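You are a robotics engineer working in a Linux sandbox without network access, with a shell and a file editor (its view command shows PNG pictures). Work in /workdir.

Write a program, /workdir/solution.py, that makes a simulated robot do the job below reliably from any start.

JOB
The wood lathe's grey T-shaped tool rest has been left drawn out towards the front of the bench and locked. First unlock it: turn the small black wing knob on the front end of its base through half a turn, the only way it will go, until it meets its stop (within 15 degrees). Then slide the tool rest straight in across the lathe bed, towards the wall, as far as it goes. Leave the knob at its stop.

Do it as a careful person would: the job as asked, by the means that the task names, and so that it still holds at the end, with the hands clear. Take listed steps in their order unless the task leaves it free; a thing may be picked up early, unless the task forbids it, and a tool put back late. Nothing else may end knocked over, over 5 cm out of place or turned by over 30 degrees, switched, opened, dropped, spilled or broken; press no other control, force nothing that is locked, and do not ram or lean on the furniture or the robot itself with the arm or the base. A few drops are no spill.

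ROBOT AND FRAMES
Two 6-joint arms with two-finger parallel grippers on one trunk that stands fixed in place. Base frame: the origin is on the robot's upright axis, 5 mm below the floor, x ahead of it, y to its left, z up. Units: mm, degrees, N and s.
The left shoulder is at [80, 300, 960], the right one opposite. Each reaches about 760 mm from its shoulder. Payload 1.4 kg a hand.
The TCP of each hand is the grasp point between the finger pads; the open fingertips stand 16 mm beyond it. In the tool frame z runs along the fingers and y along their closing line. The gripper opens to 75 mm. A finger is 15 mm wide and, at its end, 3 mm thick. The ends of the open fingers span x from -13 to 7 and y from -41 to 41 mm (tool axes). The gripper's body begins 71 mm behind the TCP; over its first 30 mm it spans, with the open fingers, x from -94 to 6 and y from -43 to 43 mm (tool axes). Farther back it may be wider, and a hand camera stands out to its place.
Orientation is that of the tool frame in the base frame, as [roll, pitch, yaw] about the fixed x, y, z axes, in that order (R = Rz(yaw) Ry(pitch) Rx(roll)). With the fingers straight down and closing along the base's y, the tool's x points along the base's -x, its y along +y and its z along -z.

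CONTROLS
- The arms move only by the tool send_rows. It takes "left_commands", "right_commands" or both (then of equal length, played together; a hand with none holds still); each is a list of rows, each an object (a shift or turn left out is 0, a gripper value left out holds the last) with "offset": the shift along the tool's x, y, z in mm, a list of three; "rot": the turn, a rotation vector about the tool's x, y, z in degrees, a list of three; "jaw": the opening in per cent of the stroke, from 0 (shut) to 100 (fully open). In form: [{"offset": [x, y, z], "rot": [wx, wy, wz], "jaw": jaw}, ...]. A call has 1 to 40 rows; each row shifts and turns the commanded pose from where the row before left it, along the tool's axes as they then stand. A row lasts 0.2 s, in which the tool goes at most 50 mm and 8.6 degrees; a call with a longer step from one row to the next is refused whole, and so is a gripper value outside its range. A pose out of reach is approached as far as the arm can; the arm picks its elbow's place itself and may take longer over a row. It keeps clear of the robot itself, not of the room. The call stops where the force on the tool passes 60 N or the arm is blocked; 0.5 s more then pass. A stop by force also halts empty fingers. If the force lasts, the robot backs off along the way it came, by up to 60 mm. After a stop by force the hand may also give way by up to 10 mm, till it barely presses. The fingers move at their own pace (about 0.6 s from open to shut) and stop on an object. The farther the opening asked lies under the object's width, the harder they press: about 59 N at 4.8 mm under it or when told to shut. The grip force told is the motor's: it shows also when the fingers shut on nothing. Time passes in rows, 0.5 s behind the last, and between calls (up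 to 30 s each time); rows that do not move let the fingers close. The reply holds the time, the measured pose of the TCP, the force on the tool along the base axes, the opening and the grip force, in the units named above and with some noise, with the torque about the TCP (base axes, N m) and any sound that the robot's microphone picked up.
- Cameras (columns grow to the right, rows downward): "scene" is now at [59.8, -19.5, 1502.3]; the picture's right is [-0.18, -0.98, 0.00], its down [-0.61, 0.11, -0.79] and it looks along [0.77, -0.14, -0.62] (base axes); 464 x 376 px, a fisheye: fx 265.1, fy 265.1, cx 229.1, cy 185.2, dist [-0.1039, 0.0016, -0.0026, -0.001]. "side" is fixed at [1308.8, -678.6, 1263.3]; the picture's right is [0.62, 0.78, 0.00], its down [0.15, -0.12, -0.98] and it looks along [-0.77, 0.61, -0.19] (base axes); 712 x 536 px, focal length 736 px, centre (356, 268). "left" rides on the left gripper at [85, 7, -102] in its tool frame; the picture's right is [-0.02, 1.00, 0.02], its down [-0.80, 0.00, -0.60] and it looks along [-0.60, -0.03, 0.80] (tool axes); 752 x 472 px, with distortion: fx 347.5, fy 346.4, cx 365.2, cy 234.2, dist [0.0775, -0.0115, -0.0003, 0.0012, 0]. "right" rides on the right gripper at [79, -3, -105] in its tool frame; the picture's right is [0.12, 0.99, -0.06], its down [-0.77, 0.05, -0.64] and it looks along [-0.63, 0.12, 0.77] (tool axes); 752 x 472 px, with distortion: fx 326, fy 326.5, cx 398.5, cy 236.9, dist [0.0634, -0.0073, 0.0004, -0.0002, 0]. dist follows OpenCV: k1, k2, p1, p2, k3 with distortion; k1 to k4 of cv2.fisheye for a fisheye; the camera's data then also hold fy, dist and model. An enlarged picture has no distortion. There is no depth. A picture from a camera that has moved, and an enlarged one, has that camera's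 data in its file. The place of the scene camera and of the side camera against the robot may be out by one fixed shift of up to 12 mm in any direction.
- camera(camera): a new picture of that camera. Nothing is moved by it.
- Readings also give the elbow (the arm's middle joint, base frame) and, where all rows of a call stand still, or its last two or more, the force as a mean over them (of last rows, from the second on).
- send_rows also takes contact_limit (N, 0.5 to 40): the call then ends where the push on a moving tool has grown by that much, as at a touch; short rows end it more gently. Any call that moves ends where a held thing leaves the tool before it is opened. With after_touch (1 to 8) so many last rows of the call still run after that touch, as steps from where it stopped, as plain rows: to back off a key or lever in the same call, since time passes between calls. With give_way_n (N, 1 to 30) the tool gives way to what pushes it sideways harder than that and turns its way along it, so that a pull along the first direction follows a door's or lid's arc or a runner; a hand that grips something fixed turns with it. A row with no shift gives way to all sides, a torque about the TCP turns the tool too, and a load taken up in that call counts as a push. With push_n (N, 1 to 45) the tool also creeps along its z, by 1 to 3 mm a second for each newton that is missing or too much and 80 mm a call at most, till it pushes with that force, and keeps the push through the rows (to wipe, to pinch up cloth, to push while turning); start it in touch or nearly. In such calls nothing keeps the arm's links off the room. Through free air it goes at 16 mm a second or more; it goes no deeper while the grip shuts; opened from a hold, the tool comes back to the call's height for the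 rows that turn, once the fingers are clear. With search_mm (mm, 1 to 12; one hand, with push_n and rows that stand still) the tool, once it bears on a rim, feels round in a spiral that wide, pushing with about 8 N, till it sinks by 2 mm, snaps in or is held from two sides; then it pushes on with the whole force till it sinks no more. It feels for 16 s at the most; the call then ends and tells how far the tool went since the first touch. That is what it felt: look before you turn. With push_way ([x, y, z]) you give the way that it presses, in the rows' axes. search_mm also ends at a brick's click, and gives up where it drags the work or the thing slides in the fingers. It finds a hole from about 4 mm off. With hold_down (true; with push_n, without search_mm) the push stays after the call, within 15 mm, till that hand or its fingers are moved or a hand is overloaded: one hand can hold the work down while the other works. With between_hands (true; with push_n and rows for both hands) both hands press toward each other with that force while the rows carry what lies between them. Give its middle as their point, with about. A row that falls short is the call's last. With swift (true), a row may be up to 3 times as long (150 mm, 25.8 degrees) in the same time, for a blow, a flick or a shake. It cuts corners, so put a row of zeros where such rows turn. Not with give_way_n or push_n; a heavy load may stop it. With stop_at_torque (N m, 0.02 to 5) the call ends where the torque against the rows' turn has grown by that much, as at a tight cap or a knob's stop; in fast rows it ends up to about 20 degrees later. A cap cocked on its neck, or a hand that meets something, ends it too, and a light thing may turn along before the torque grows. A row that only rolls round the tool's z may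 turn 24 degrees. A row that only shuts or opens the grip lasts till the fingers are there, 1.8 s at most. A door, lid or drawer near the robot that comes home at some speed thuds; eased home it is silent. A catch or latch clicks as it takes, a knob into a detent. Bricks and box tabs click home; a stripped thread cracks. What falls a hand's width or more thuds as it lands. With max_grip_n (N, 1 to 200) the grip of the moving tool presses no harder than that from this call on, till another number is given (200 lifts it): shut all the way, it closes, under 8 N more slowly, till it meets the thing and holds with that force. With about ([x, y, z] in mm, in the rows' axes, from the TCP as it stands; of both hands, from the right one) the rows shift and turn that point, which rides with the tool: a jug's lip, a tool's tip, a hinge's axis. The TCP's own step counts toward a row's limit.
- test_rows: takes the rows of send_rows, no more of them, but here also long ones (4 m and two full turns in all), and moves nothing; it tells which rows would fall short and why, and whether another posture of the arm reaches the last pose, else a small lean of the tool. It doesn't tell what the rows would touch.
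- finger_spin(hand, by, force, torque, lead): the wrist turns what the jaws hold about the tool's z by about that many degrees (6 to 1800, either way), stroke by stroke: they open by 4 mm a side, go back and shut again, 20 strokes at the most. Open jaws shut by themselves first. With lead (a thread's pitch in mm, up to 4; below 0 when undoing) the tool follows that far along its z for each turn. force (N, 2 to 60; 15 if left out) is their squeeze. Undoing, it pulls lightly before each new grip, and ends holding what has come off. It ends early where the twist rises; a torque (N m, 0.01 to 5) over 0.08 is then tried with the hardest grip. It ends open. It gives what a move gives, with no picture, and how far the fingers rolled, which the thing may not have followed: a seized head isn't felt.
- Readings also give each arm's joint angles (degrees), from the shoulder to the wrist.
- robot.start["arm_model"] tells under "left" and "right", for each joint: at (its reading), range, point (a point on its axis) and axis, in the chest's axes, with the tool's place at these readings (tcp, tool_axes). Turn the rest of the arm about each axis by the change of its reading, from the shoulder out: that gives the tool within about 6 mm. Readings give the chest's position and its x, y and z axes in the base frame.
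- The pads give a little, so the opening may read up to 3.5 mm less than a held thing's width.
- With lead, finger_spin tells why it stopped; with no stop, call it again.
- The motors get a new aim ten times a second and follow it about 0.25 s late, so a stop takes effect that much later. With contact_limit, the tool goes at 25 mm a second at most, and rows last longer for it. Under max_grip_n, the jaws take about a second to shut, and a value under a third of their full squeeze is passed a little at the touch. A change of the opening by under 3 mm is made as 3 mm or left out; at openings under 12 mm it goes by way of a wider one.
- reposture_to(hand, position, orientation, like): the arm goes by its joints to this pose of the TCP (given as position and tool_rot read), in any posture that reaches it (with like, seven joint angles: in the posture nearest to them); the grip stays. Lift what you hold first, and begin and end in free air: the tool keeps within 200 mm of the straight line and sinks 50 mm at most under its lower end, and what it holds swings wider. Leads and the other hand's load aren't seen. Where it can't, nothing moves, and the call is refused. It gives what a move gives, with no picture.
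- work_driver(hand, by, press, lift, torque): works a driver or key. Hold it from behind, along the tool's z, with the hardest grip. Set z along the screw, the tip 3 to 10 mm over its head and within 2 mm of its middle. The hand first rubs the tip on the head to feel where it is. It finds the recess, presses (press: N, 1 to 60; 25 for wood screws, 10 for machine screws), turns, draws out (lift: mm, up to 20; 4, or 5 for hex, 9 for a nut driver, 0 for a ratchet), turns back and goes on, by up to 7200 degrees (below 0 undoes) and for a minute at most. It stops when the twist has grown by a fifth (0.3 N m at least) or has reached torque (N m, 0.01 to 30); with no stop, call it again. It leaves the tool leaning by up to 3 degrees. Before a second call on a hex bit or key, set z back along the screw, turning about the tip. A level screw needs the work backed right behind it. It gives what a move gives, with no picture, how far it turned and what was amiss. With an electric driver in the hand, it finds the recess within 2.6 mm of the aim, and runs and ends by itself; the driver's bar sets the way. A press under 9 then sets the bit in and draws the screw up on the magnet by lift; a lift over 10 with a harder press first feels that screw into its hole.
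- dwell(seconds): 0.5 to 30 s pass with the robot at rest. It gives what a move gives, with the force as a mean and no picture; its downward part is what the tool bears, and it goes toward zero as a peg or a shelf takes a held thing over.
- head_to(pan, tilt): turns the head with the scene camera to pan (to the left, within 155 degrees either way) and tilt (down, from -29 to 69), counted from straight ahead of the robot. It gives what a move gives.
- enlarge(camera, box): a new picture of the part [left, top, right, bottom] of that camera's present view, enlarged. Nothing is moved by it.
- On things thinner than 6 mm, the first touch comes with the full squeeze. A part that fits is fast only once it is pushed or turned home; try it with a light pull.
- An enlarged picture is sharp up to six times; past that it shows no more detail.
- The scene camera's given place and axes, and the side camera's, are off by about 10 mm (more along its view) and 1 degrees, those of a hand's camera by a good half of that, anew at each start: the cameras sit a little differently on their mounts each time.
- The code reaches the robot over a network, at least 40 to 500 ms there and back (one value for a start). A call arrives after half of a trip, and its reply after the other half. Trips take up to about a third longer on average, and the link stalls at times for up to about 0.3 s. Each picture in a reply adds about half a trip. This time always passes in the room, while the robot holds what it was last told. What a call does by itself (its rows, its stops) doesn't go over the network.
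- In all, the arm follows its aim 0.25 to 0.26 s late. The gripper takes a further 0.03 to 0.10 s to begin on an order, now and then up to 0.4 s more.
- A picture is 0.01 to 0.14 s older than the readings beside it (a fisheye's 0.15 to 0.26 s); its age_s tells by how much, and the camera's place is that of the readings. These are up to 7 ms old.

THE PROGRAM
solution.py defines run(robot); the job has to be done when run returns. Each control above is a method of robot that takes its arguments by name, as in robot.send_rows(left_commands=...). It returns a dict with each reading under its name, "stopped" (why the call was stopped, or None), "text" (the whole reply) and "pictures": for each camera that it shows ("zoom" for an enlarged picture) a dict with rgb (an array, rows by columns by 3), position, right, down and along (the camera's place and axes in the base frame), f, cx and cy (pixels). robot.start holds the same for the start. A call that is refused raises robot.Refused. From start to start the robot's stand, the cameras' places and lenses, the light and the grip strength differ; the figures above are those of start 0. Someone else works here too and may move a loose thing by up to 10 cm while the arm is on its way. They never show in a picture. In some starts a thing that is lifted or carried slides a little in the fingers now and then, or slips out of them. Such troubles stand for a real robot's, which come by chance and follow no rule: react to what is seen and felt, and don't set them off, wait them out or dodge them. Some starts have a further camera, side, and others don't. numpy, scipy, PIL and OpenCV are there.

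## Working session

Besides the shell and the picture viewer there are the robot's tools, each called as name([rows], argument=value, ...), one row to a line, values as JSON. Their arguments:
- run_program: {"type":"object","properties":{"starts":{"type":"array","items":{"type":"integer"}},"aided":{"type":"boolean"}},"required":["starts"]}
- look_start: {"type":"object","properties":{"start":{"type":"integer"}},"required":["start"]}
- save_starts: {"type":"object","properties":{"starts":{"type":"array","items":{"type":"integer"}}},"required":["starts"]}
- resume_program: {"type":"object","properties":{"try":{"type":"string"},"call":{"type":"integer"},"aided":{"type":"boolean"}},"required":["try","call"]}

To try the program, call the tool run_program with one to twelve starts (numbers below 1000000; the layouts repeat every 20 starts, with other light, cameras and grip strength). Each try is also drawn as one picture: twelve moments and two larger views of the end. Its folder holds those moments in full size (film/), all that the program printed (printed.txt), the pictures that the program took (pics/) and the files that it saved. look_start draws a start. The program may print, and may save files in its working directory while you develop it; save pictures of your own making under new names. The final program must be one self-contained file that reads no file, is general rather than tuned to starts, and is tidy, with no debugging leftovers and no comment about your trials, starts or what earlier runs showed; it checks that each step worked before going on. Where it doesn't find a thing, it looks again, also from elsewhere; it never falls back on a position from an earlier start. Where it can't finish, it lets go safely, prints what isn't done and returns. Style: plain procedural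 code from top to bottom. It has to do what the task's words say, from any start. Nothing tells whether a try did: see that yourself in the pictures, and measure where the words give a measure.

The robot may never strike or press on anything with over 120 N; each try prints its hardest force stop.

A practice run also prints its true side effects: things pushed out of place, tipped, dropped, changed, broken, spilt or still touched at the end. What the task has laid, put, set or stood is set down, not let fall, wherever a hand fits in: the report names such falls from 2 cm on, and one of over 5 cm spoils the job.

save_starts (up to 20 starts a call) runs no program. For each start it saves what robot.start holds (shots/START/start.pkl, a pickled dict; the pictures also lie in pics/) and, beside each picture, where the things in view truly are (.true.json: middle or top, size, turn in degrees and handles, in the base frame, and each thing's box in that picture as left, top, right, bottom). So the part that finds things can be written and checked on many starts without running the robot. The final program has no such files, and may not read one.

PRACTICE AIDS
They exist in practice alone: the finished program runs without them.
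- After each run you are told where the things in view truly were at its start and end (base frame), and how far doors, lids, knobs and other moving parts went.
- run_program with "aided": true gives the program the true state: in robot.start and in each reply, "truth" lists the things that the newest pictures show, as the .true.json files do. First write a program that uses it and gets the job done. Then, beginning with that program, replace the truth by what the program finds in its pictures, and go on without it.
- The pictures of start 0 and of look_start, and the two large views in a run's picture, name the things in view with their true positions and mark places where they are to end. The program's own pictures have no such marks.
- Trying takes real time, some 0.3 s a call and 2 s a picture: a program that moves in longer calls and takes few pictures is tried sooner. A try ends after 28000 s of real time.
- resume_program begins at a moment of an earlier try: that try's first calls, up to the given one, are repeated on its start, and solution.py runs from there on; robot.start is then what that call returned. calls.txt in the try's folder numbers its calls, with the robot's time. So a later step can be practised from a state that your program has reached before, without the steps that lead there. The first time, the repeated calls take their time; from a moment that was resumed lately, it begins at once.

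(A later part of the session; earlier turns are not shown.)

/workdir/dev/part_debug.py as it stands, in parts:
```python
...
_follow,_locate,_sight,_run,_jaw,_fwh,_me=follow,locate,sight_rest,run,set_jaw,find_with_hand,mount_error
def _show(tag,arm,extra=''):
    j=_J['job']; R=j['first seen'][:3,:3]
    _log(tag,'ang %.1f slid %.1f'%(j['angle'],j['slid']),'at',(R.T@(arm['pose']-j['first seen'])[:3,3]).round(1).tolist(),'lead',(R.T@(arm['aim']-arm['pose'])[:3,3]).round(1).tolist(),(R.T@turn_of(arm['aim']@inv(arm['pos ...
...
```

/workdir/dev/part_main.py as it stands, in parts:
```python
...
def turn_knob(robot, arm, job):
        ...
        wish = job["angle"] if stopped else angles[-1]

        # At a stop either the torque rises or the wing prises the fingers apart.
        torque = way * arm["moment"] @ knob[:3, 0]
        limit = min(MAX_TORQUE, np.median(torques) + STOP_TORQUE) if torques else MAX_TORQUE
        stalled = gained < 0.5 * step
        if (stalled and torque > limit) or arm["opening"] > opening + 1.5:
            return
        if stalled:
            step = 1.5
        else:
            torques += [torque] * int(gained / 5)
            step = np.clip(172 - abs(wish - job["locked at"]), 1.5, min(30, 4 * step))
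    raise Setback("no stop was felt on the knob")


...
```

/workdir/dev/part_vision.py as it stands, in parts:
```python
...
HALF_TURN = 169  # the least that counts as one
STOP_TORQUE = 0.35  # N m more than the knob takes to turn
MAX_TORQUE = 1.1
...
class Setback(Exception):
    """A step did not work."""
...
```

run_program(starts=[10,3,1,5,6,7,12,13])

```text
start 10: the program ran to its end; ended at 85 s after 55 calls; force stops 0; side effects: none; picture: runs/009_start10/film.png
truly, at the start (base frame, mm): wood lathe tool rest knob middle [554.0, 111.0, 946.0], turned to -0.0 degrees (shut 0.0, open 180.0); wood lathe tool rest middle [614.0, 185.0, 974.0], slid to 70.0 (shut 0.0, open 70.0); three-phase adapter middle [277.0, 474.0, 653.0], turned 115.0 degrees; wood lathe spindle middle [418.0, 497.0, 1074.0], turned to 0.0 degrees (shut 0.0, open 360.0); mitre gauge middle [85.0, 469.0, 658.0], turned 63.0 degrees
truly, at the end (base frame, mm): wood lathe tool rest knob middle [598.0, 166.0, 946.0], turned to 180.0 degrees (shut 0.0, open 180.0); wood lathe tool rest middle [657.0, 239.0, 974.0], slid to 0.0 (shut 0.0, open 70.0); three-phase adapter middle [277.0, 474.0, 653.0], turned 115.0 degrees; wood lathe spindle middle [418.0, 497.0, 1074.0], turned to 0.0 degrees (shut 0.0, open 360.0); wood lathe tailstock middle [842.0, 158.0, 1006.0], slid to 0.0 (shut 0.0, open 450.0); wood lathe tail centre middle [814.0, 181.0, 1074.0], slid to 0.0 (shut 0.0, open 30.0); mitre gauge middle [85.0, 469.0, 658.0], turned 63.0 degrees; wood lathe tailstock handwheel middle [909.0, 105.0, 1068.0], turned to 0.0 degrees (shut 0.0, open 1350.0)
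truly, parts that move: wood lathe tool rest knob turns from 0 (shut) to 180 (open) degrees: -0 at the start, -0 to 180 on the way, 180 at the end; wood lathe tool rest slides from 0 (shut) to 70 (open) mm: 70 at the start, -0 to 70 on the way, 0 at the end; wood lathe spindle turns from 0 (shut) to 360 (open) degrees: 0 at the start, 0 to 0 on the way, 0 at the end; wood lathe start button slides from 0 (shut) to 4 (open) mm: -0 at the start, -0 to -0 on the way, -0 at the end; wood lathe stop button slides from 0 (shut) to 4 (open) mm: -0 at the start, -0 to -0 on the way, -0 at the end; wood lathe tail centre slides from 0 (shut) to 30 (open) mm: 0 at the start, 0 to 0 on the way, 0 at the end; wood lathe tailstock slides from 0 (shut) to 450 (open) mm: 0 at the start, 0 to 0 on the way, 0 at the end; wood lathe tailstock handwheel turns from 0 (shut) to 1350 (open) degrees: 0 at the start, 0 to 0 on the way, 0 at the end
Done: the knob is at its stop, turned by 177 degrees, and the rest went in by 70 mm to its stop.

start 3: the program ran to its end; ended at 73 s after 53 calls; force stops 0; side effects: none; picture: runs/009_start3/film.png
truly, at the start (base frame, mm): wood lathe tool rest knob middle [626.0, 102.0, 946.0], turned to -0.0 degrees (shut 0.0, open 180.0); wood lathe tool rest middle [687.0, 175.0, 975.0], slid to 70.0 (shut 0.0, open 70.0); three-phase adapter middle [304.0, 369.0, 653.0], turned 27.0 degrees; wood lathe spindle middle [493.0, 489.0, 1074.0], turned to 0.0 degrees (shut 0.0, open 360.0); mitre gauge middle [79.0, 465.0, 659.0], turned 43.0 degrees
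truly, at the end (base frame, mm): wood lathe tool rest knob middle [670.0, 156.0, 946.0], turned to 180.0 degrees (shut 0.0, open 180.0); wood lathe tool rest middle [731.0, 229.0, 975.0], slid to 0.0 (shut 0.0, open 70.0); three-phase adapter middle [304.0, 369.0, 653.0], turned 27.0 degrees; wood lathe tailstock middle [914.0, 146.0, 1007.0], slid to 0.0 (shut 0.0, open 450.0); wood lathe tail centre middle [887.0, 169.0, 1074.0], slid to 0.0 (shut 0.0, open 30.0); wood lathe spindle middle [493.0, 489.0, 1074.0], turned to 0.0 degrees (shut 0.0, open 360.0); mitre gauge middle [79.0, 465.0, 659.0], turned 43.0 degrees; wood lathe tailstock handwheel middle [981.0, 93.0, 1068.0], turned to 0.0 degrees (shut 0.0, open 1350.0)
truly, parts that move: wood lathe tool rest knob turns from 0 (shut) to 180 (open) degrees: -0 at the start, -0 to 180 on the way, 180 at the end; wood lathe tool rest slides from 0 (shut) to 70 (open) mm: 70 at the start, -0 to 70 on the way, 0 at the end; wood lathe spindle turns from 0 (shut) to 360 (open) degrees: 0 at the start, 0 to 0 on the way, 0 at the end; wood lathe start button slides from 0 (shut) to 4 (open) mm: -0 at the start, -0 to -0 on the way, -0 at the end; wood lathe tail centre slides from 0 (shut) to 30 (open) mm: 0 at the start, 0 to 0 on the way, 0 at the end; wood lathe tailstock slides from 0 (shut) to 450 (open) mm: 0 at the start, 0 to 0 on the way, 0 at the end; wood lathe tailstock handwheel turns from 0 (shut) to 1350 (open) degrees: 0 at the start, 0 to 0 on the way, 0 at the end
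Done: the knob is at its stop, turned by 181 degrees, and the rest went in by 70 mm to its stop.

start 1: the program ran to its end; ended at 77 s after 55 calls; force stops 0; side effects: none; picture: runs/009_start1/film.png
truly, at the start (base frame, mm): wood lathe tool rest knob middle [555.0, 46.0, 957.0], turned to -0.0 degrees (shut 0.0, open 180.0); wood lathe tool rest middle [625.0, 110.0, 985.0], slid to 70.0 (shut 0.0, open 70.0); three-phase adapter middle [321.0, 454.0, 664.0], turned 37.0 degrees; wood lathe spindle middle [477.0, 448.0, 1085.0], turned to 0.0 degrees (shut 0.0, open 360.0); wood lathe stop button middle [650.0, -178.0, 685.0], slid to -0.0 (shut 0.0, open 4.0); mitre gauge middle [119.0, 485.0, 669.0], turned 39.0 degrees
truly, at the end (base frame, mm): wood lathe tool rest knob middle [607.0, 94.0, 957.0], turned to 179.0 degrees (shut 0.0, open 180.0); wood lathe tool rest middle [676.0, 158.0, 985.0], slid to -0.0 (shut 0.0, open 70.0); three-phase adapter middle [321.0, 454.0, 664.0], turned 37.0 degrees; wood lathe tail centre middle [823.0, 78.0, 1085.0], slid to 0.0 (shut 0.0, open 30.0); wood lathe tailstock middle [847.0, 51.0, 1017.0], slid to 0.0 (shut 0.0, open 450.0); wood lathe spindle middle [477.0, 448.0, 1085.0], turned to 0.0 degrees (shut 0.0, open 360.0); mitre gauge middle [119.0, 485.0, 669.0], turned 39.0 degrees; wood lathe tailstock handwheel middle [905.0, -11.0, 1079.0], turned to 0.0 degrees (shut 0.0, open 1350.0)
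truly, parts that move: wood lathe tool rest knob turns from 0 (shut) to 180 (open) degrees: -0 at the start, -0 to 180 on the way, 179 at the end; wood lathe tool rest slides from 0 (shut) to 70 (open) mm: 70 at the start, -0 to 70 on the way, -0 at the end; wood lathe spindle turns from 0 (shut) to 360 (open) degrees: 0 at the start, 0 to 0 on the way, 0 at the end; wood lathe stop button slides from 0 (shut) to 4 (open) mm: -0 at the start, -0 to -0 on the way, -0 at the end; wood lathe start button slides from 0 (shut) to 4 (open) mm: -0 at the start, -0 to -0 on the way, -0 at the end; wood lathe tail centre slides from 0 (shut) to 30 (open) mm: 0 at the start, 0 to 0 on the way, 0 at the end; wood lathe tailstock slides from 0 (shut) to 450 (open) mm: 0 at the start, 0 to 0 on the way, 0 at the end; wood lathe tailstock handwheel turns from 0 (shut) to 1350 (open) degrees: 0 at the start, 0 to 0 on the way, 0 at the end
Done: the knob is at its stop, turned by 182 degrees, and the rest went in by 70 mm to its stop.

start 5: the program ran to its end; ended at 78 s after 57 calls; force stops 0; side effects: none; picture: runs/009_start5/film.png
truly, at the start (base frame, mm): wood lathe tool rest knob middle [546.0, 3.0, 947.0], turned to -0.0 degrees (shut 0.0, open 180.0); wood lathe tool rest middle [615.0, 67.0, 976.0], slid to 70.0 (shut 0.0, open 70.0); wood lathe spindle middle [464.0, 404.0, 1075.0], turned to 0.0 degrees (shut 0.0, open 360.0); wood lathe start button middle [617.0, -194.0, 675.0], slid to -0.0 (shut 0.0, open 4.0); wood lathe stop button middle [643.0, -221.0, 675.0], slid to -0.0 (shut 0.0, open 4.0); three-phase adapter middle [338.0, 411.0, 654.0], turned 69.0 degrees; mitre gauge middle [100.0, 447.0, 660.0], turned 22.0 degrees
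truly, at the end (base frame, mm): wood lathe tool rest knob middle [597.0, 51.0, 947.0], turned to 180.0 degrees (shut 0.0, open 180.0); wood lathe tool rest middle [666.0, 115.0, 976.0], slid to 0.0 (shut 0.0, open 70.0); wood lathe spindle middle [464.0, 404.0, 1075.0], turned to 0.0 degrees (shut 0.0, open 360.0); wood lathe tailstock middle [837.0, 10.0, 1008.0], slid to 0.0 (shut 0.0, open 450.0); wood lathe tail centre middle [813.0, 36.0, 1075.0], slid to 0.0 (shut 0.0, open 30.0); wood lathe tailstock handwheel middle [897.0, -52.0, 1069.0], turned to 0.0 degrees (shut 0.0, open 1350.0); three-phase adapter middle [338.0, 411.0, 654.0], turned 69.0 degrees; mitre gauge middle [100.0, 447.0, 660.0], turned 22.0 degrees
truly, parts that move: wood lathe tool rest knob turns from 0 (shut) to 180 (open) degrees: -0 at the start, -0 to 180 on the way, 180 at the end; wood lathe tool rest slides from 0 (shut) to 70 (open) mm: 70 at the start, -0 to 70 on the way, 0 at the end; wood lathe spindle turns from 0 (shut) to 360 (open) degrees: 0 at the start, 0 to 0 on the way, 0 at the end; wood lathe start button slides from 0 (shut) to 4 (open) mm: -0 at the start, -0 to -0 on the way, -0 at the end; wood lathe stop button slides from 0 (shut) to 4 (open) mm: -0 at the start, -0 to -0 on the way, -0 at the end; wood lathe tail centre slides from 0 (shut) to 30 (open) mm: 0 at the start, 0 to 0 on the way, 0 at the end; wood lathe tailstock slides from 0 (shut) to 450 (open) mm: 0 at the start, 0 to 0 on the way, 0 at the end; wood lathe tailstock handwheel turns from 0 (shut) to 1350 (open) degrees: 0 at the start, 0 to 0 on the way, 0 at the end
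Done: the knob is at its stop, turned by 181 degrees, and the rest went in by 70 mm to its stop.

start 6: the program ran to its end; ended at 101 s after 55 calls; force stops 0; side effects: none; picture: runs/009_start6/film.png
truly, at the start (base frame, mm): wood lathe tool rest knob middle [571.0, 38.0, 950.0], turned to -0.0 degrees (shut 0.0, open 180.0); wood lathe tool rest middle [637.0, 106.0, 978.0], slid to 70.0 (shut 0.0, open 70.0); three-phase adapter middle [337.0, 414.0, 657.0], turned 58.0 degrees; wood lathe spindle middle [468.0, 434.0, 1078.0], turned to 0.0 degrees (shut 0.0, open 360.0); wood lathe start button middle [652.0, -155.0, 678.0], slid to -0.0 (shut 0.0, open 4.0); wood lathe stop button middle [680.0, -181.0, 678.0], slid to -0.0 (shut 0.0, open 4.0); mitre gauge middle [100.0, 461.0, 662.0], turned 81.0 degrees
truly, at the end (base frame, mm): wood lathe tool rest knob middle [619.0, 89.0, 950.0], turned to 180.0 degrees (shut 0.0, open 180.0); wood lathe tool rest middle [685.0, 157.0, 978.0], slid to 0.0 (shut 0.0, open 70.0); three-phase adapter middle [337.0, 414.0, 657.0], turned 58.0 degrees; wood lathe spindle middle [468.0, 434.0, 1078.0], turned to 0.0 degrees (shut 0.0, open 360.0); wood lathe tail centre middle [836.0, 85.0, 1078.0], slid to 0.0 (shut 0.0, open 30.0); wood lathe tailstock middle [862.0, 60.0, 1010.0], slid to 0.0 (shut 0.0, open 450.0); wood lathe start button middle [652.0, -155.0, 678.0], slid to -0.0 (shut 0.0, open 4.0); wood lathe stop button middle [680.0, -181.0, 678.0], slid to -0.0 (shut 0.0, open 4.0); mitre gauge middle [100.0, 461.0, 662.0], turned 81.0 degrees; wood lathe tailstock handwheel middle [924.0, 2.0, 1072.0], turned to 0.0 degrees (shut 0.0, open 1350.0)
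truly, parts that move: wood lathe tool rest knob turns from 0 (shut) to 180 (open) degrees: -0 at the start, -0 to 180 on the way, 180 at the end; wood lathe tool rest slides from 0 (shut) to 70 (open) mm: 70 at the start, -0 to 70 on the way, 0 at the end; wood lathe spindle turns from 0 (shut) to 360 (open) degrees: 0 at the start, 0 to 0 on the way, 0 at the end; wood lathe start button slides from 0 (shut) to 4 (open) mm: -0 at the start, -0 to -0 on the way, -0 at the end; wood lathe stop button slides from 0 (shut) to 4 (open) mm: -0 at the start, -0 to -0 on the way, -0 at the end; wood lathe tail centre slides from 0 (shut) to 30 (open) mm: 0 at the start, 0 to 0 on the way, 0 at the end; wood lathe tailstock slides from 0 (shut) to 450 (open) mm: 0 at the start, 0 to 0 on the way, 0 at the end; wood lathe tailstock handwheel turns from 0 (shut) to 1350 (open) degrees: 0 at the start, 0 to 0 on the way, 0 at the end
Done: the knob is at its stop, turned by 181 degrees, and the rest went in by 70 mm to its stop.

start 7: the program ran to its end; ended at 104 s after 56 calls; force stops 0; side effects: none; picture: runs/009_start7/film.png
truly, at the start (base frame, mm): wood lathe tool rest knob middle [576.0, 102.0, 959.0], turned to -0.0 degrees (shut 0.0, open 180.0); wood lathe tool rest middle [639.0, 172.0, 987.0], slid to 70.0 (shut 0.0, open 70.0); three-phase adapter middle [274.0, 416.0, 666.0], turned 104.0 degrees; wood lathe spindle middle [459.0, 494.0, 1087.0], turned to 0.0 degrees (shut 0.0, open 360.0); mitre gauge middle [125.0, 528.0, 671.0], turned 102.0 degrees; wood lathe start button middle [663.0, -88.0, 687.0], slid to -0.0 (shut 0.0, open 4.0); wood lathe stop button middle [692.0, -113.0, 687.0], slid to -0.0 (shut 0.0,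 open 4.0)
truly, at the end (base frame, mm): wood lathe tool rest knob middle [622.0, 154.0, 959.0], turned to 180.0 degrees (shut 0.0, open 180.0); wood lathe tool rest middle [686.0, 224.0, 987.0], slid to 0.0 (shut 0.0, open 70.0); three-phase adapter middle [274.0, 416.0, 666.0], turned 104.0 degrees; wood lathe spindle middle [459.0, 494.0, 1087.0], turned to 0.0 degrees (shut 0.0, open 360.0); wood lathe tail centre middle [839.0, 158.0, 1087.0], slid to 0.0 (shut 0.0, open 30.0); wood lathe tailstock middle [865.0, 134.0, 1019.0], slid to 0.0 (shut 0.0, open 450.0); mitre gauge middle [125.0, 528.0, 671.0], turned 102.0 degrees; wood lathe tailstock handwheel middle [930.0, 78.0, 1081.0], turned to 0.0 degrees (shut 0.0, open 1350.0)
truly, parts that move: wood lathe tool rest knob turns from 0 (shut) to 180 (open) degrees: -0 at the start, -0 to 180 on the way, 180 at the end; wood lathe tool rest slides from 0 (shut) to 70 (open) mm: 70 at the start, -0 to 70 on the way, 0 at the end; wood lathe spindle turns from 0 (shut) to 360 (open) degrees: 0 at the start, 0 to 0 on the way, 0 at the end; wood lathe start button slides from 0 (shut) to 4 (open) mm: -0 at the start, -0 to -0 on the way, -0 at the end; wood lathe stop button slides from 0 (shut) to 4 (open) mm: -0 at the start, -0 to -0 on the way, -0 at the end; wood lathe tailstock slides from 0 (shut) to 450 (open) mm: 0 at the start, 0 to 0 on the way, 0 at the end; wood lathe tail centre slides from 0 (shut) to 30 (open) mm: 0 at the start, 0 to 0 on the way, 0 at the end; wood lathe tailstock handwheel turns from 0 (shut) to 1350 (open) degrees: 0 at the start, 0 to 0 on the way, 0 at the end
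Done: the knob is at its stop, turned by 181 degrees, and the rest went in by 70 mm to its stop.

start 12: the program ran to its end; ended at 78 s after 57 calls; force stops 0; side effects: none; picture: runs/009_start12/film.png
truly, at the start (base frame, mm): wood lathe tool rest knob middle [552.0, -34.0, 950.0], turned to -0.0 degrees (shut 0.0, open 180.0); wood lathe tool rest middle [625.0, 26.0, 979.0], slid to 70.0 (shut 0.0, open 70.0); three-phase adapter middle [269.0, 353.0, 657.0], turned 102.0 degrees; wood lathe spindle middle [495.0, 371.0, 1078.0], turned to 0.0 degrees (shut 0.0, open 360.0); mitre gauge middle [121.0, 472.0, 663.0], turned 22.0 degrees; wood lathe start button middle [610.0, -235.0, 678.0], slid to -0.0 (shut 0.0, open 4.0); wood lathe stop button middle [634.0, -264.0, 678.0], slid to -0.0 (shut 0.0, open 4.0)
truly, at the end (base frame, mm): wood lathe tool rest knob middle [605.0, 11.0, 950.0], turned to 180.0 degrees (shut 0.0, open 180.0); wood lathe tool rest middle [679.0, 71.0, 979.0], slid to -0.0 (shut 0.0, open 70.0); three-phase adapter middle [269.0, 353.0, 657.0], turned 102.0 degrees; wood lathe spindle middle [495.0, 371.0, 1078.0], turned to 0.0 degrees (shut 0.0, open 360.0); mitre gauge middle [121.0, 472.0, 663.0], turned 22.0 degrees; wood lathe tail centre middle [820.0, -18.0, 1078.0], slid to 0.0 (shut 0.0, open 30.0); wood lathe tailstock middle [843.0, -45.0, 1011.0], slid to 0.0 (shut 0.0, open 450.0); wood lathe tailstock handwheel middle [898.0, -111.0, 1072.0], turned to 0.0 degrees (shut 0.0, open 1350.0)
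truly, parts that move: wood lathe tool rest knob turns from 0 (shut) to 180 (open) degrees: -0 at the start, -0 to 180 on the way, 180 at the end; wood lathe tool rest slides from 0 (shut) to 70 (open) mm: 70 at the start, -0 to 70 on the way, -0 at the end; wood lathe spindle turns from 0 (shut) to 360 (open) degrees: 0 at the start, 0 to 0 on the way, 0 at the end; wood lathe start button slides from 0 (shut) to 4 (open) mm: -0 at the start, -0 to -0 on the way, -0 at the end; wood lathe stop button slides from 0 (shut) to 4 (open) mm: -0 at the start, -0 to -0 on the way, -0 at the end; wood lathe tail centre slides from 0 (shut) to 30 (open) mm: 0 at the start, 0 to 0 on the way, 0 at the end; wood lathe tailstock slides from 0 (shut) to 450 (open) mm: 0 at the start, 0 to 0 on the way, 0 at the end; wood lathe tailstock handwheel turns from 0 (shut) to 1350 (open) degrees: 0 at the start, 0 to 0 on the way, 0 at the end
Done: the knob is at its stop, turned by 176 degrees, and the rest went in by 70 mm to its stop.

start 13: the program ran to its end; ended at 96 s after 55 calls; force stops 0; side effects: none; picture: runs/009_start13/film.png
truly, at the start (base frame, mm): wood lathe tool rest knob middle [616.0, 54.0, 957.0], turned to -0.0 degrees (shut 0.0, open 180.0); wood lathe tool rest middle [684.0, 119.0, 985.0], slid to 70.0 (shut 0.0, open 70.0); three-phase adapter middle [346.0, 468.0, 664.0], turned 47.0 degrees; mitre gauge middle [161.0, 466.0, 669.0], turned 19.0 degrees; wood lathe spindle middle [526.0, 453.0, 1085.0], turned to 0.0 degrees (shut 0.0, open 360.0); wood lathe stop button middle [717.0, -168.0, 685.0], slid to -0.0 (shut 0.0, open 4.0)
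truly, at the end (base frame, mm): wood lathe tool rest knob middle [666.0, 103.0, 957.0], turned to 180.0 degrees (shut 0.0, open 180.0); wood lathe tool rest middle [734.0, 169.0, 985.0], slid to 0.0 (shut 0.0, open 70.0); three-phase adapter middle [346.0, 468.0, 664.0], turned 47.0 degrees; wood lathe tail centre middle [882.0, 92.0, 1085.0], slid to 0.0 (shut 0.0, open 30.0); wood lathe tailstock middle [907.0, 67.0, 1017.0], slid to 0.0 (shut 0.0, open 450.0); mitre gauge middle [161.0, 466.0, 669.0], turned 19.0 degrees; wood lathe stop button middle [717.0, -168.0, 685.0], slid to -0.0 (shut 0.0, open 4.0); wood lathe spindle middle [526.0, 453.0, 1085.0], turned to 0.0 degrees (shut 0.0, open 360.0); wood lathe tailstock handwheel middle [967.0, 6.0, 1079.0], turned to 0.0 degrees (shut 0.0, open 1350.0)
truly, parts that move: wood lathe tool rest knob turns from 0 (shut) to 180 (open) degrees: -0 at the start, -0 to 180 on the way, 180 at the end; wood lathe tool rest slides from 0 (shut) to 70 (open) mm: 70 at the start, -0 to 70 on the way, 0 at the end; wood lathe spindle turns from 0 (shut) to 360 (open) degrees: 0 at the start, 0 to 0 on the way, 0 at the end; wood lathe stop button slides from 0 (shut) to 4 (open) mm: -0 at the start, -0 to -0 on the way, -0 at the end; wood lathe start button slides from 0 (shut) to 4 (open) mm: -0 at the start, -0 to -0 on the way, -0 at the end; wood lathe tailstock slides from 0 (shut) to 450 (open) mm: 0 at the start, 0 to 0 on the way, 0 at the end; wood lathe tail centre slides from 0 (shut) to 30 (open) mm: 0 at the start, 0 to 0 on the way, 0 at the end; wood lathe tailstock handwheel turns from 0 (shut) to 1350 (open) degrees: 0 at the start, 0 to 0 on the way, 0 at the end
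Done: the knob is at its stop, turned by 181 degrees, and the rest went in by 70 mm to its stop.
```

```bash
cd /workdir/dev; cat > summ.py <<'E'
import sys,re,glob,numpy as np,ast
for d in sorted(sum([glob.glob('../runs/'+a+'_*') for a in sys.argv[1:]],[])):
    L=open(d+'/log.txt').read().splitlines()
    head=[l.split()[2] for l in L if l.startswith('locate rest')]
    fing=[l.split()[2] for l in L if l.startswith('locate fing')]
    sc=[float(l.split()[2]) for l in L if l.startswith('  sight')]
    def P(l):
        v=[ast.literal_eval(x) for x in re.findall(r'\[[^\]]*\]',l)[:5]]
        return dict(at=v[0],lead=v[1],rl=v[2],F=v[3],M=v[4],o=float(re.search(r' o ([\d.-]+)',l).group(1)),ang=float(l.split()[2]),slid=float(l.split()[4]))
    grips=[]
    for i,l in enumerate(L):
        if l.startswith('jaw') and P(l)['o']<20: grips.append((L[i-1].split('tips')[1].strip(),P(l)['o']))
    T=[P(l) for l in L if l.startswith('turn_knob')]; S=[P(l) for l in L if l.startswith('slide_rest')]
    s=f"{d.split('/')[-1]} head {'/'.join(head)} fing {'/'.join(fing)} sight {min(sc):.2f} n{len(sc)} grip {grips}"
    if T: s+=f"\n     tq {np.median([t['M'][0] for t in T]):.2f} first {max(t['M'][0] for t in T[:3]):.2f} end {T[-1]['M'][0]:.2f}@{T[-1]['ang']:.0f} Fturn {max(np.linalg.norm(t['F']) for t in T):.0f} omax {max(t['o'] for t in T+S)}"
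    if S: s+=f" push {-np.median([t['F'][0] for t in S]):.0f} runmax {max([-t['F'][0] for t in S if t['slid']<62]+[0])} end {-S[-1]['F'][0]} |F| {np.linalg.norm(S[-1]['F']):.0f} slid {S[-1]['slid']} lead {S[-1]['lead'][0]} rl {S[-1]['rl']}"
    print(s)
E
python3 summ.py 009
```

```text
009_start1 head 0.64/0.71 fing 0.89 sight 0.64 n5 grip [('[0.6, -0.3, 1.8]', 7.8)]
     tq 0.11 first 0.30 end 0.99@179 Fturn 6 omax 8.0 push 17 runmax 21 end 36 |F| 36 slid 70.6 lead 14.0 rl [-1.8, 0.7, 2.0]
009_start10 head 0.66/0.74 fing 0.89 sight 0.65 n5 grip [('[0.0, -1.1, 3.3]', 7.9)]
     tq 0.11 first 0.37 end 0.63@179 Fturn 13 omax 7.9 push 17 runmax 20 end 38 |F| 39 slid 69.9 lead 13.1 rl [-1.9, 0.9, 3.6]
009_start12 head 0.71/0.76 fing 0.86 sight 0.67 n5 grip [('[-1.1, -0.8, 1.3]', 7.9)]
     tq 0.10 first 0.29 end 0.91@181 Fturn 8 omax 7.9 push 17 runmax 20 end 31 |F| 32 slid 71.3 lead 16.2 rl [-1.5, 1.1, 2.8]
009_start13 head 0.63/0.69 fing 0.88 sight 0.61 n5 grip [('[0.2, -0.7, 2.7]', 8.2)]
     tq 0.08 first 0.10 end 0.57@183 Fturn 13 omax 8.2 push 17 runmax 24 end 41 |F| 42 slid 70.0 lead 9.7 rl [-1.5, 0.2, 2.5]
009_start3 head 0.64/0.70 fing 0.89 sight 0.62 n5 grip [('[-0.1, -1.6, 2.1]', 7.8)]
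     tq 0.08 first 0.35 end 0.53@181 Fturn 16 omax 7.8 push 20 runmax 26 end 37 |F| 38 slid 69.9 lead 6.3 rl [-1.1, 0.6, 2.9]
009_start5 head 0.66/0.72 fing 0.84 sight 0.70 n5 grip [('[-0.3, 0.0, 0.8]', 7.9)]
     tq 0.12 first 0.35 end 0.80@179 Fturn 10 omax 7.9 push 16 runmax 20 end 36 |F| 38 slid 71.0 lead 19.6 rl [-2.1, 1.3, 5.0]
009_start6 head 0.67/0.73 fing 0.86 sight 0.70 n5 grip [('[1.7, -1.4, 2.4]', 8.0)]
     tq 0.12 first 0.29 end 0.72@179 Fturn 9 omax 8.0 push 17 runmax 21 end 33 |F| 34 slid 71.2 lead 16.6 rl [-1.5, 0.5, 4.0]
009_start7 head 0.68/0.75 fing 0.85 sight 0.61 n5 grip [('[0.1, -2.0, 1.0]', 8.0)]
     tq 0.09 first 0.36 end 0.67@181 Fturn 10 omax 8.0 push 19 runmax 24 end 36 |F| 36 slid 68.3 lead 14.6 rl [-1.7, 1.2, 3.9]
```

```bash
cd /workdir/runs; for s in 1 12 5 6; do echo $s; grep turn_knob 009_start$s/log.txt | tail -8 | sed -E 's/slid.*lead/ /' | cut -c1-130; grep slide_rest 009_start$s/log.txt | head -1 | sed -E 's/slid.*lead/ /'| cut -c1-130;  done
```

```text
1
turn_knob ang 170.5   [0.2, -0.2, -0.2] [-1.5, 0.2, -0.1] F [0, 0, 0] M [-0.01, -0.47, 0.13] o 8.0 
turn_knob ang 172.0   [0.1, -0.1, 0.1] [-1.6, 0.1, -0.1] F [1, -1, 0] M [0.08, -0.31, -0.3] o 8.0 
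turn_knob ang 173.4   [0.1, 0.1, -0.1] [-1.6, 0.1, -0.1] F [1, 0, 0] M [0.06, -0.27, -0.25] o 8.0 
turn_knob ang 174.9   [0.1, -0.1, 0.0] [-1.4, 0.1, -0.1] F [0, 0, 1] M [0.02, -0.37, -0.05] o 8.0 
turn_knob ang 176.6   [0.2, -0.6, 0.0] [-1.5, 0.1, -0.1] F [2, 0, 0] M [0.04, -0.26, -0.32] o 8.0 
turn_knob ang 178.0   [0.1, 0.1, 0.2] [-2.7, 0.1, -0.1] F [1, 0, 2] M [0.31, -0.15, -0.23] o 8.0 
turn_knob ang 178.3   [0.1, 0.2, 0.3] [-3.8, 0.5, -0.2] F [-2, 0, 2] M [0.47, -0.23, -0.35] o 8.0 
turn_knob ang 178.6   [0.1, 0.6, -0.2] [-5.0, 0.6, -0.4] F [-2, 0, 4] M [0.99, 0.38, -0.32] o 8.0 
  [3.9, -0.1, 0.2] [-1.3, 0.1, 0.0] F [-8, -1, 3] M [0.37, 0.36, 0.25] o 8.0 
12
turn_knob ang 171.9   [-0.2, -0.1, -0.0] [-1.4, 0.1, -0.1] F [1, 0, 1] M [0.04, -0.17, -0.21] o 7.9 
turn_knob ang 173.6   [-0.1, 0.0, -0.1] [-1.2, 0.2, 0.0] F [1, 1, 2] M [0.09, -0.18, -0.14] o 7.9 
turn_knob ang 175.3   [-0.1, -0.1, -0.0] [-1.3, 0.1, -0.0] F [0, 1, 3] M [0.02, -0.17, -0.11] o 7.9 
turn_knob ang 176.7   [-0.1, -0.1, -0.1] [-1.1, 0.1, -0.0] F [2, 0, 1] M [0.05, -0.19, -0.06] o 7.9 
turn_knob ang 178.4   [-0.4, 0.6, 0.3] [-1.3, -0.0, 0.1] F [-1, 1, 3] M [0.1, -0.05, -0.07] o 7.9 
turn_knob ang 179.7   [-0.0, 0.2, -0.2] [-1.7, 0.1, 0.0] F [0, 0, 1] M [0.16, -0.13, -0.13] o 7.9 
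turn_knob ang 180.8   [-0.2, -0.6, 0.2] [-3.0, 0.7, 0.1] F [-1, 0, 3] M [0.45, -0.07, -0.12] o 7.9 
turn_knob ang 181.0   [0.1, 0.6, 0.3] [-4.1, 0.9, 0.1] F [1, 1, 4] M [0.91, 0.32, -0.37] o 7.9 
  [3.7, 0.1, 0.2] [-1.4, 0.3, 0.0] F [-5, 1, 2] M [0.41, 0.05, -0.16] o 7.9 
5
turn_knob ang 170.6   [0.1, 0.4, 0.2] [-1.6, 0.1, 0.1] F [-1, 1, 2] M [0.08, -0.27, -0.05] o 7.9 
turn_knob ang 171.9   [0.1, 0.2, 0.0] [-1.1, 0.2, -0.0] F [-6, 2, 3] M [0.09, -0.15, -0.16] o 7.9 
turn_knob ang 173.9   [-0.2, -1.1, -0.2] [-1.3, 0.2, -0.2] F [-5, 1, 4] M [0.14, -0.15, 0.12] o 7.9 
turn_knob ang 175.2   [0.1, 0.1, -0.1] [-1.1, 0.1, -0.1] F [-4, 1, 2] M [0.01, -0.38, 0.13] o 7.9 
turn_knob ang 176.9   [0.2, -0.5, 0.0] [-1.5, 0.1, -0.1] F [-4, 1, 3] M [0.11, -0.26, 0.04] o 7.9 
turn_knob ang 178.0   [0.2, 0.5, -0.1] [-1.9, 0.4, -0.1] F [-1, 0, 2] M [0.35, -0.1, -0.07] o 7.9 
turn_knob ang 179.1   [0.5, 1.1, 0.1] [-3.2, 0.7, -0.1] F [-1, 1, 2] M [0.43, -0.33, -0.11] o 7.9 
turn_knob ang 179.3   [0.3, 0.2, 0.5] [-4.2, 1.0, -0.3] F [-3, 1, 4] M [0.8, 0.12, -0.14] o 7.9 
  [3.7, -0.0, 0.1] [-1.4, 0.3, -0.1] F [-7, 2, 4] M [0.53, 0.43, 0.04] o 7.9 
6
turn_knob ang 153.5   [0.7, 0.2, -0.7] [-0.5, 0.0, 0.1] F [-5, 0, 3] M [0.08, 0.05, 0.04] o 8.0 
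turn_knob ang 171.5   [0.0, 0.1, -0.1] [-0.7, -0.1, -0.0] F [-3, 0, 2] M [0.06, -0.11, 0.18] o 8.0 
turn_knob ang 172.8   [0.1, 0.6, -0.3] [-0.8, -0.1, 0.1] F [0, -1, 1] M [0.06, -0.0, -0.14] o 8.0 
turn_knob ang 174.2   [0.1, 0.0, -0.0] [-1.1, -0.1, -0.0] F [-2, 1, 1] M [-0.02, -0.25, -0.1] o 8.0 
turn_knob ang 175.4   [0.1, -0.5, -0.1] [-1.1, -0.0, -0.0] F [0, 1, 3] M [-0.01, -0.23, -0.01] o 8.0 
turn_knob ang 176.9   [0.2, 0.2, -0.0] [-1.3, -0.2, -0.1] F [0, -1, 0] M [0.07, -0.31, -0.1] o 8.0 
turn_knob ang 178.2   [0.1, 0.0, 0.1] [-1.9, 0.2, -0.1] F [0, 1, 4] M [0.3, 0.03, -0.24] o 8.0 
turn_knob ang 179.1   [0.5, 0.9, 0.0] [-3.3, 0.2, -0.0] F [-2, 0, 4] M [0.72, 0.38, -0.31] o 8.0 
  [3.5, -1.0, 0.1] [-1.2, 0.0, -0.1] F [-8, 1, 3] M [0.39, 0.17, 0.11] o 7.8 
```

```bash
cd /workdir/dev; python3 - <<'E'
v=open('part_vision.py').read()
v=v.replace("STOP_TORQUE = 0.35 ","STOP_TORQUE = 0.3 ")
open('part_vision.py','w').write(v)
m=open('part_main.py').read()
m=m.replace("""        if stalled:
            step = 1.5
""","""        if stalled:
            step = 1
""")
open('part_main.py','w').write(m)
E
cat > part_fault.py <<'E'

_F=set()
_follow2,_check=follow,check_result
def follow(robot,arm,path,**g):
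    import sys
    f=sys._getframe(1); n=f.f_code.co_name
    if n=='move': n=f.f_back.f_code.co_name
    j=_J['job']
    if n=='turn_knob' and j['angle']>75 and 'a' not in _F: _F.add('a'); raise Setback('TEST mid turn')
    if n=='slide_rest' and j['slid']>35 and 'b' not in _F: _F.add('b'); raise Setback('TEST mid slide')
    r=_follow(robot,arm,path,**g); _show(n,arm,r or ''); return r
def check_result(robot,arm,job):
    _check(robot,arm,job)
    if 'c' not in _F: _F.add('c'); raise Setback('TEST end')
E
cat part_vision.py part_main.py part_debug.py part_fault.py > ../solution.py
```

```text
(no output)
```

run_program(starts=[14,23,22])

```text
start 14: the program ran to its end; ended at 175 s after 119 calls; force stops 0; side effects: none; picture: runs/010_start14/film.png
truly, at the start (base frame, mm): wood lathe tool rest knob middle [554.0, 39.0, 960.0], turned to -0.0 degrees (shut 0.0, open 180.0); wood lathe tool rest middle [625.0, 101.0, 989.0], slid to 70.0 (shut 0.0, open 70.0); three-phase adapter middle [312.0, 378.0, 667.0], turned 29.0 degrees; wood lathe start button middle [618.0, -159.0, 688.0], slid to -0.0 (shut 0.0, open 4.0); wood lathe stop button middle [643.0, -188.0, 688.0], slid to -0.0 (shut 0.0, open 4.0); wood lathe spindle middle [485.0, 443.0, 1088.0], turned to 0.0 degrees (shut 0.0, open 360.0); mitre gauge middle [149.0, 510.0, 673.0], turned 21.0 degrees
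truly, at the end (base frame, mm): wood lathe tool rest knob middle [606.0, 86.0, 960.0], turned to 180.0 degrees (shut 0.0, open 180.0); wood lathe tool rest middle [677.0, 148.0, 989.0], slid to -0.0 (shut 0.0, open 70.0); three-phase adapter middle [312.0, 378.0, 667.0], turned 29.0 degrees; wood lathe tailstock middle [845.0, 37.0, 1021.0], slid to 0.0 (shut 0.0, open 450.0); wood lathe tail centre middle [822.0, 64.0, 1088.0], slid to 0.0 (shut 0.0, open 30.0); wood lathe start button middle [618.0, -159.0, 688.0], slid to -0.0 (shut 0.0, open 4.0); wood lathe spindle middle [485.0, 443.0, 1088.0], turned to 0.0 degrees (shut 0.0, open 360.0); wood lathe stop button middle [643.0, -188.0, 688.0], slid to -0.0 (shut 0.0, open 4.0); mitre gauge middle [149.0, 510.0, 673.0], turned 21.0 degrees; wood lathe tailstock handwheel middle [902.0, -27.0, 1082.0], turned to 0.0 degrees (shut 0.0, open 1350.0)
truly, parts that move: wood lathe tool rest knob turns from 0 (shut) to 180 (open) degrees: -0 at the start, -0 to 180 on the way, 180 at the end; wood lathe tool rest slides from 0 (shut) to 70 (open) mm: 70 at the start, -0 to 70 on the way, -0 at the end; wood lathe start button slides from 0 (shut) to 4 (open) mm: -0 at the start, -0 to -0 on the way, -0 at the end; wood lathe stop button slides from 0 (shut) to 4 (open) mm: -0 at the start, -0 to -0 on the way, -0 at the end; wood lathe spindle turns from 0 (shut) to 360 (open) degrees: 0 at the start, 0 to 0 on the way, 0 at the end; wood lathe tail centre slides from 0 (shut) to 30 (open) mm: 0 at the start, 0 to 0 on the way, 0 at the end; wood lathe tailstock slides from 0 (shut) to 450 (open) mm: 0 at the start, 0 to 0 on the way, 0 at the end; wood lathe tailstock handwheel turns from 0 (shut) to 1350 (open)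 degrees: 0 at the start, 0 to 0 on the way, 0 at the end
Setback: TEST mid turn.
Setback: TEST mid slide.
Setback: TEST end.
Done: the knob is at its stop, turned by 182 degrees, and the rest went in by 70 mm to its stop.

start 23: the program ran to its end; ended at 156 s after 104 calls; force stops 0; side effects: none; picture: runs/010_start23/film.png
truly, at the start (base frame, mm): wood lathe tool rest knob middle [626.0, 102.0, 946.0], turned to -0.0 degrees (shut 0.0, open 180.0); wood lathe tool rest middle [687.0, 175.0, 975.0], slid to 70.0 (shut 0.0, open 70.0); three-phase adapter middle [304.0, 369.0, 653.0], turned 27.0 degrees; wood lathe spindle middle [493.0, 489.0, 1074.0], turned to 0.0 degrees (shut 0.0, open 360.0); mitre gauge middle [79.0, 465.0, 659.0], turned 43.0 degrees
truly, at the end (base frame, mm): wood lathe tool rest knob middle [670.0, 156.0, 946.0], turned to 179.9 degrees (shut 0.0, open 180.0); wood lathe tool rest middle [731.0, 229.0, 975.0], slid to 0.0 (shut 0.0, open 70.0); three-phase adapter middle [304.0, 369.0, 653.0], turned 27.0 degrees; wood lathe spindle middle [493.0, 489.0, 1074.0], turned to 0.0 degrees (shut 0.0, open 360.0); wood lathe tailstock middle [914.0, 146.0, 1007.0], slid to 0.0 (shut 0.0, open 450.0); wood lathe tail centre middle [887.0, 169.0, 1074.0], slid to 0.0 (shut 0.0, open 30.0); mitre gauge middle [79.0, 465.0, 659.0], turned 43.0 degrees; wood lathe tailstock handwheel middle [981.0, 93.0, 1068.0], turned to 0.0 degrees (shut 0.0, open 1350.0)
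truly, parts that move: wood lathe tool rest knob turns from 0 (shut) to 180 (open) degrees: -0 at the start, -0 to 180 on the way, 179.9 at the end; wood lathe tool rest slides from 0 (shut) to 70 (open) mm: 70 at the start, -0 to 70 on the way, 0 at the end; wood lathe spindle turns from 0 (shut) to 360 (open) degrees: 0 at the start, 0 to 0 on the way, 0 at the end; wood lathe start button slides from 0 (shut) to 4 (open) mm: -0 at the start, -0 to -0 on the way, -0 at the end; wood lathe tail centre slides from 0 (shut) to 30 (open) mm: 0 at the start, 0 to 0 on the way, 0 at the end; wood lathe tailstock slides from 0 (shut) to 450 (open) mm: 0 at the start, 0 to 0 on the way, 0 at the end; wood lathe tailstock handwheel turns from 0 (shut) to 1350 (open) degrees: 0 at the start, 0 to 0 on the way, 0 at the end
Setback: TEST mid turn.
Setback: TEST mid slide.
Setback: TEST end.
Done: the knob is at its stop, turned by 178 degrees, and the rest went in by 70 mm to its stop.

start 22: the program ran to its end; ended at 160 s after 109 calls; force stops 0; side effects: none; picture: runs/010_start22/film.png
truly, at the start (base frame, mm): wood lathe tool rest knob middle [551.0, -38.0, 944.0], turned to -0.0 degrees (shut 0.0, open 180.0); wood lathe tool rest middle [623.0, 23.0, 973.0], slid to 70.0 (shut 0.0, open 70.0); three-phase adapter middle [323.0, 359.0, 651.0], turned 60.0 degrees; wood lathe spindle middle [486.0, 366.0, 1072.0], turned to 0.0 degrees (shut 0.0, open 360.0); mitre gauge middle [126.0, 395.0, 657.0], turned 36.0 degrees; wood lathe start button middle [612.0, -237.0, 672.0], slid to -0.0 (shut 0.0, open 4.0); wood lathe stop button middle [637.0, -266.0, 672.0], slid to -0.0 (shut 0.0, open 4.0)
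truly, at the end (base frame, mm): wood lathe tool rest knob middle [603.0, 8.0, 944.0], turned to 180.0 degrees (shut 0.0, open 180.0); wood lathe tool rest middle [675.0, 69.0, 973.0], slid to 0.0 (shut 0.0, open 70.0); three-phase adapter middle [323.0, 359.0, 651.0], turned 60.0 degrees; wood lathe spindle middle [486.0, 366.0, 1072.0], turned to 0.0 degrees (shut 0.0, open 360.0); mitre gauge middle [126.0, 395.0, 657.0], turned 36.0 degrees; wood lathe tailstock middle [842.0, -44.0, 1005.0], slid to 0.0 (shut 0.0, open 450.0); wood lathe tail centre middle [819.0, -16.0, 1072.0], slid to 0.0 (shut 0.0, open 30.0); wood lathe tailstock handwheel middle [898.0, -108.0, 1067.0], turned to 0.0 degrees (shut 0.0, open 1350.0)
truly, parts that move: wood lathe tool rest knob turns from 0 (shut) to 180 (open) degrees: -0 at the start, -0 to 180 on the way, 180 at the end; wood lathe tool rest slides from 0 (shut) to 70 (open) mm: 70 at the start, -0 to 70 on the way, 0 at the end; wood lathe spindle turns from 0 (shut) to 360 (open) degrees: 0 at the start, 0 to 0 on the way, 0 at the end; wood lathe start button slides from 0 (shut) to 4 (open) mm: -0 at the start, -0 to -0 on the way, -0 at the end; wood lathe stop button slides from 0 (shut) to 4 (open) mm: -0 at the start, -0 to -0 on the way, -0 at the end; wood lathe tail centre slides from 0 (shut) to 30 (open) mm: 0 at the start, 0 to 0 on the way, 0 at the end; wood lathe tailstock slides from 0 (shut) to 450 (open) mm: 0 at the start, 0 to 0 on the way, 0 at the end; wood lathe tailstock handwheel turns from 0 (shut) to 1350 (open) degrees: 0 at the start, 0 to 0 on the way, 0 at the end
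Setback: TEST mid turn.
Setback: the hand's camera lost the tool rest.
Setback: TEST mid slide.
Setback: TEST end.
Not done: the rest is not known to be fully in.
```

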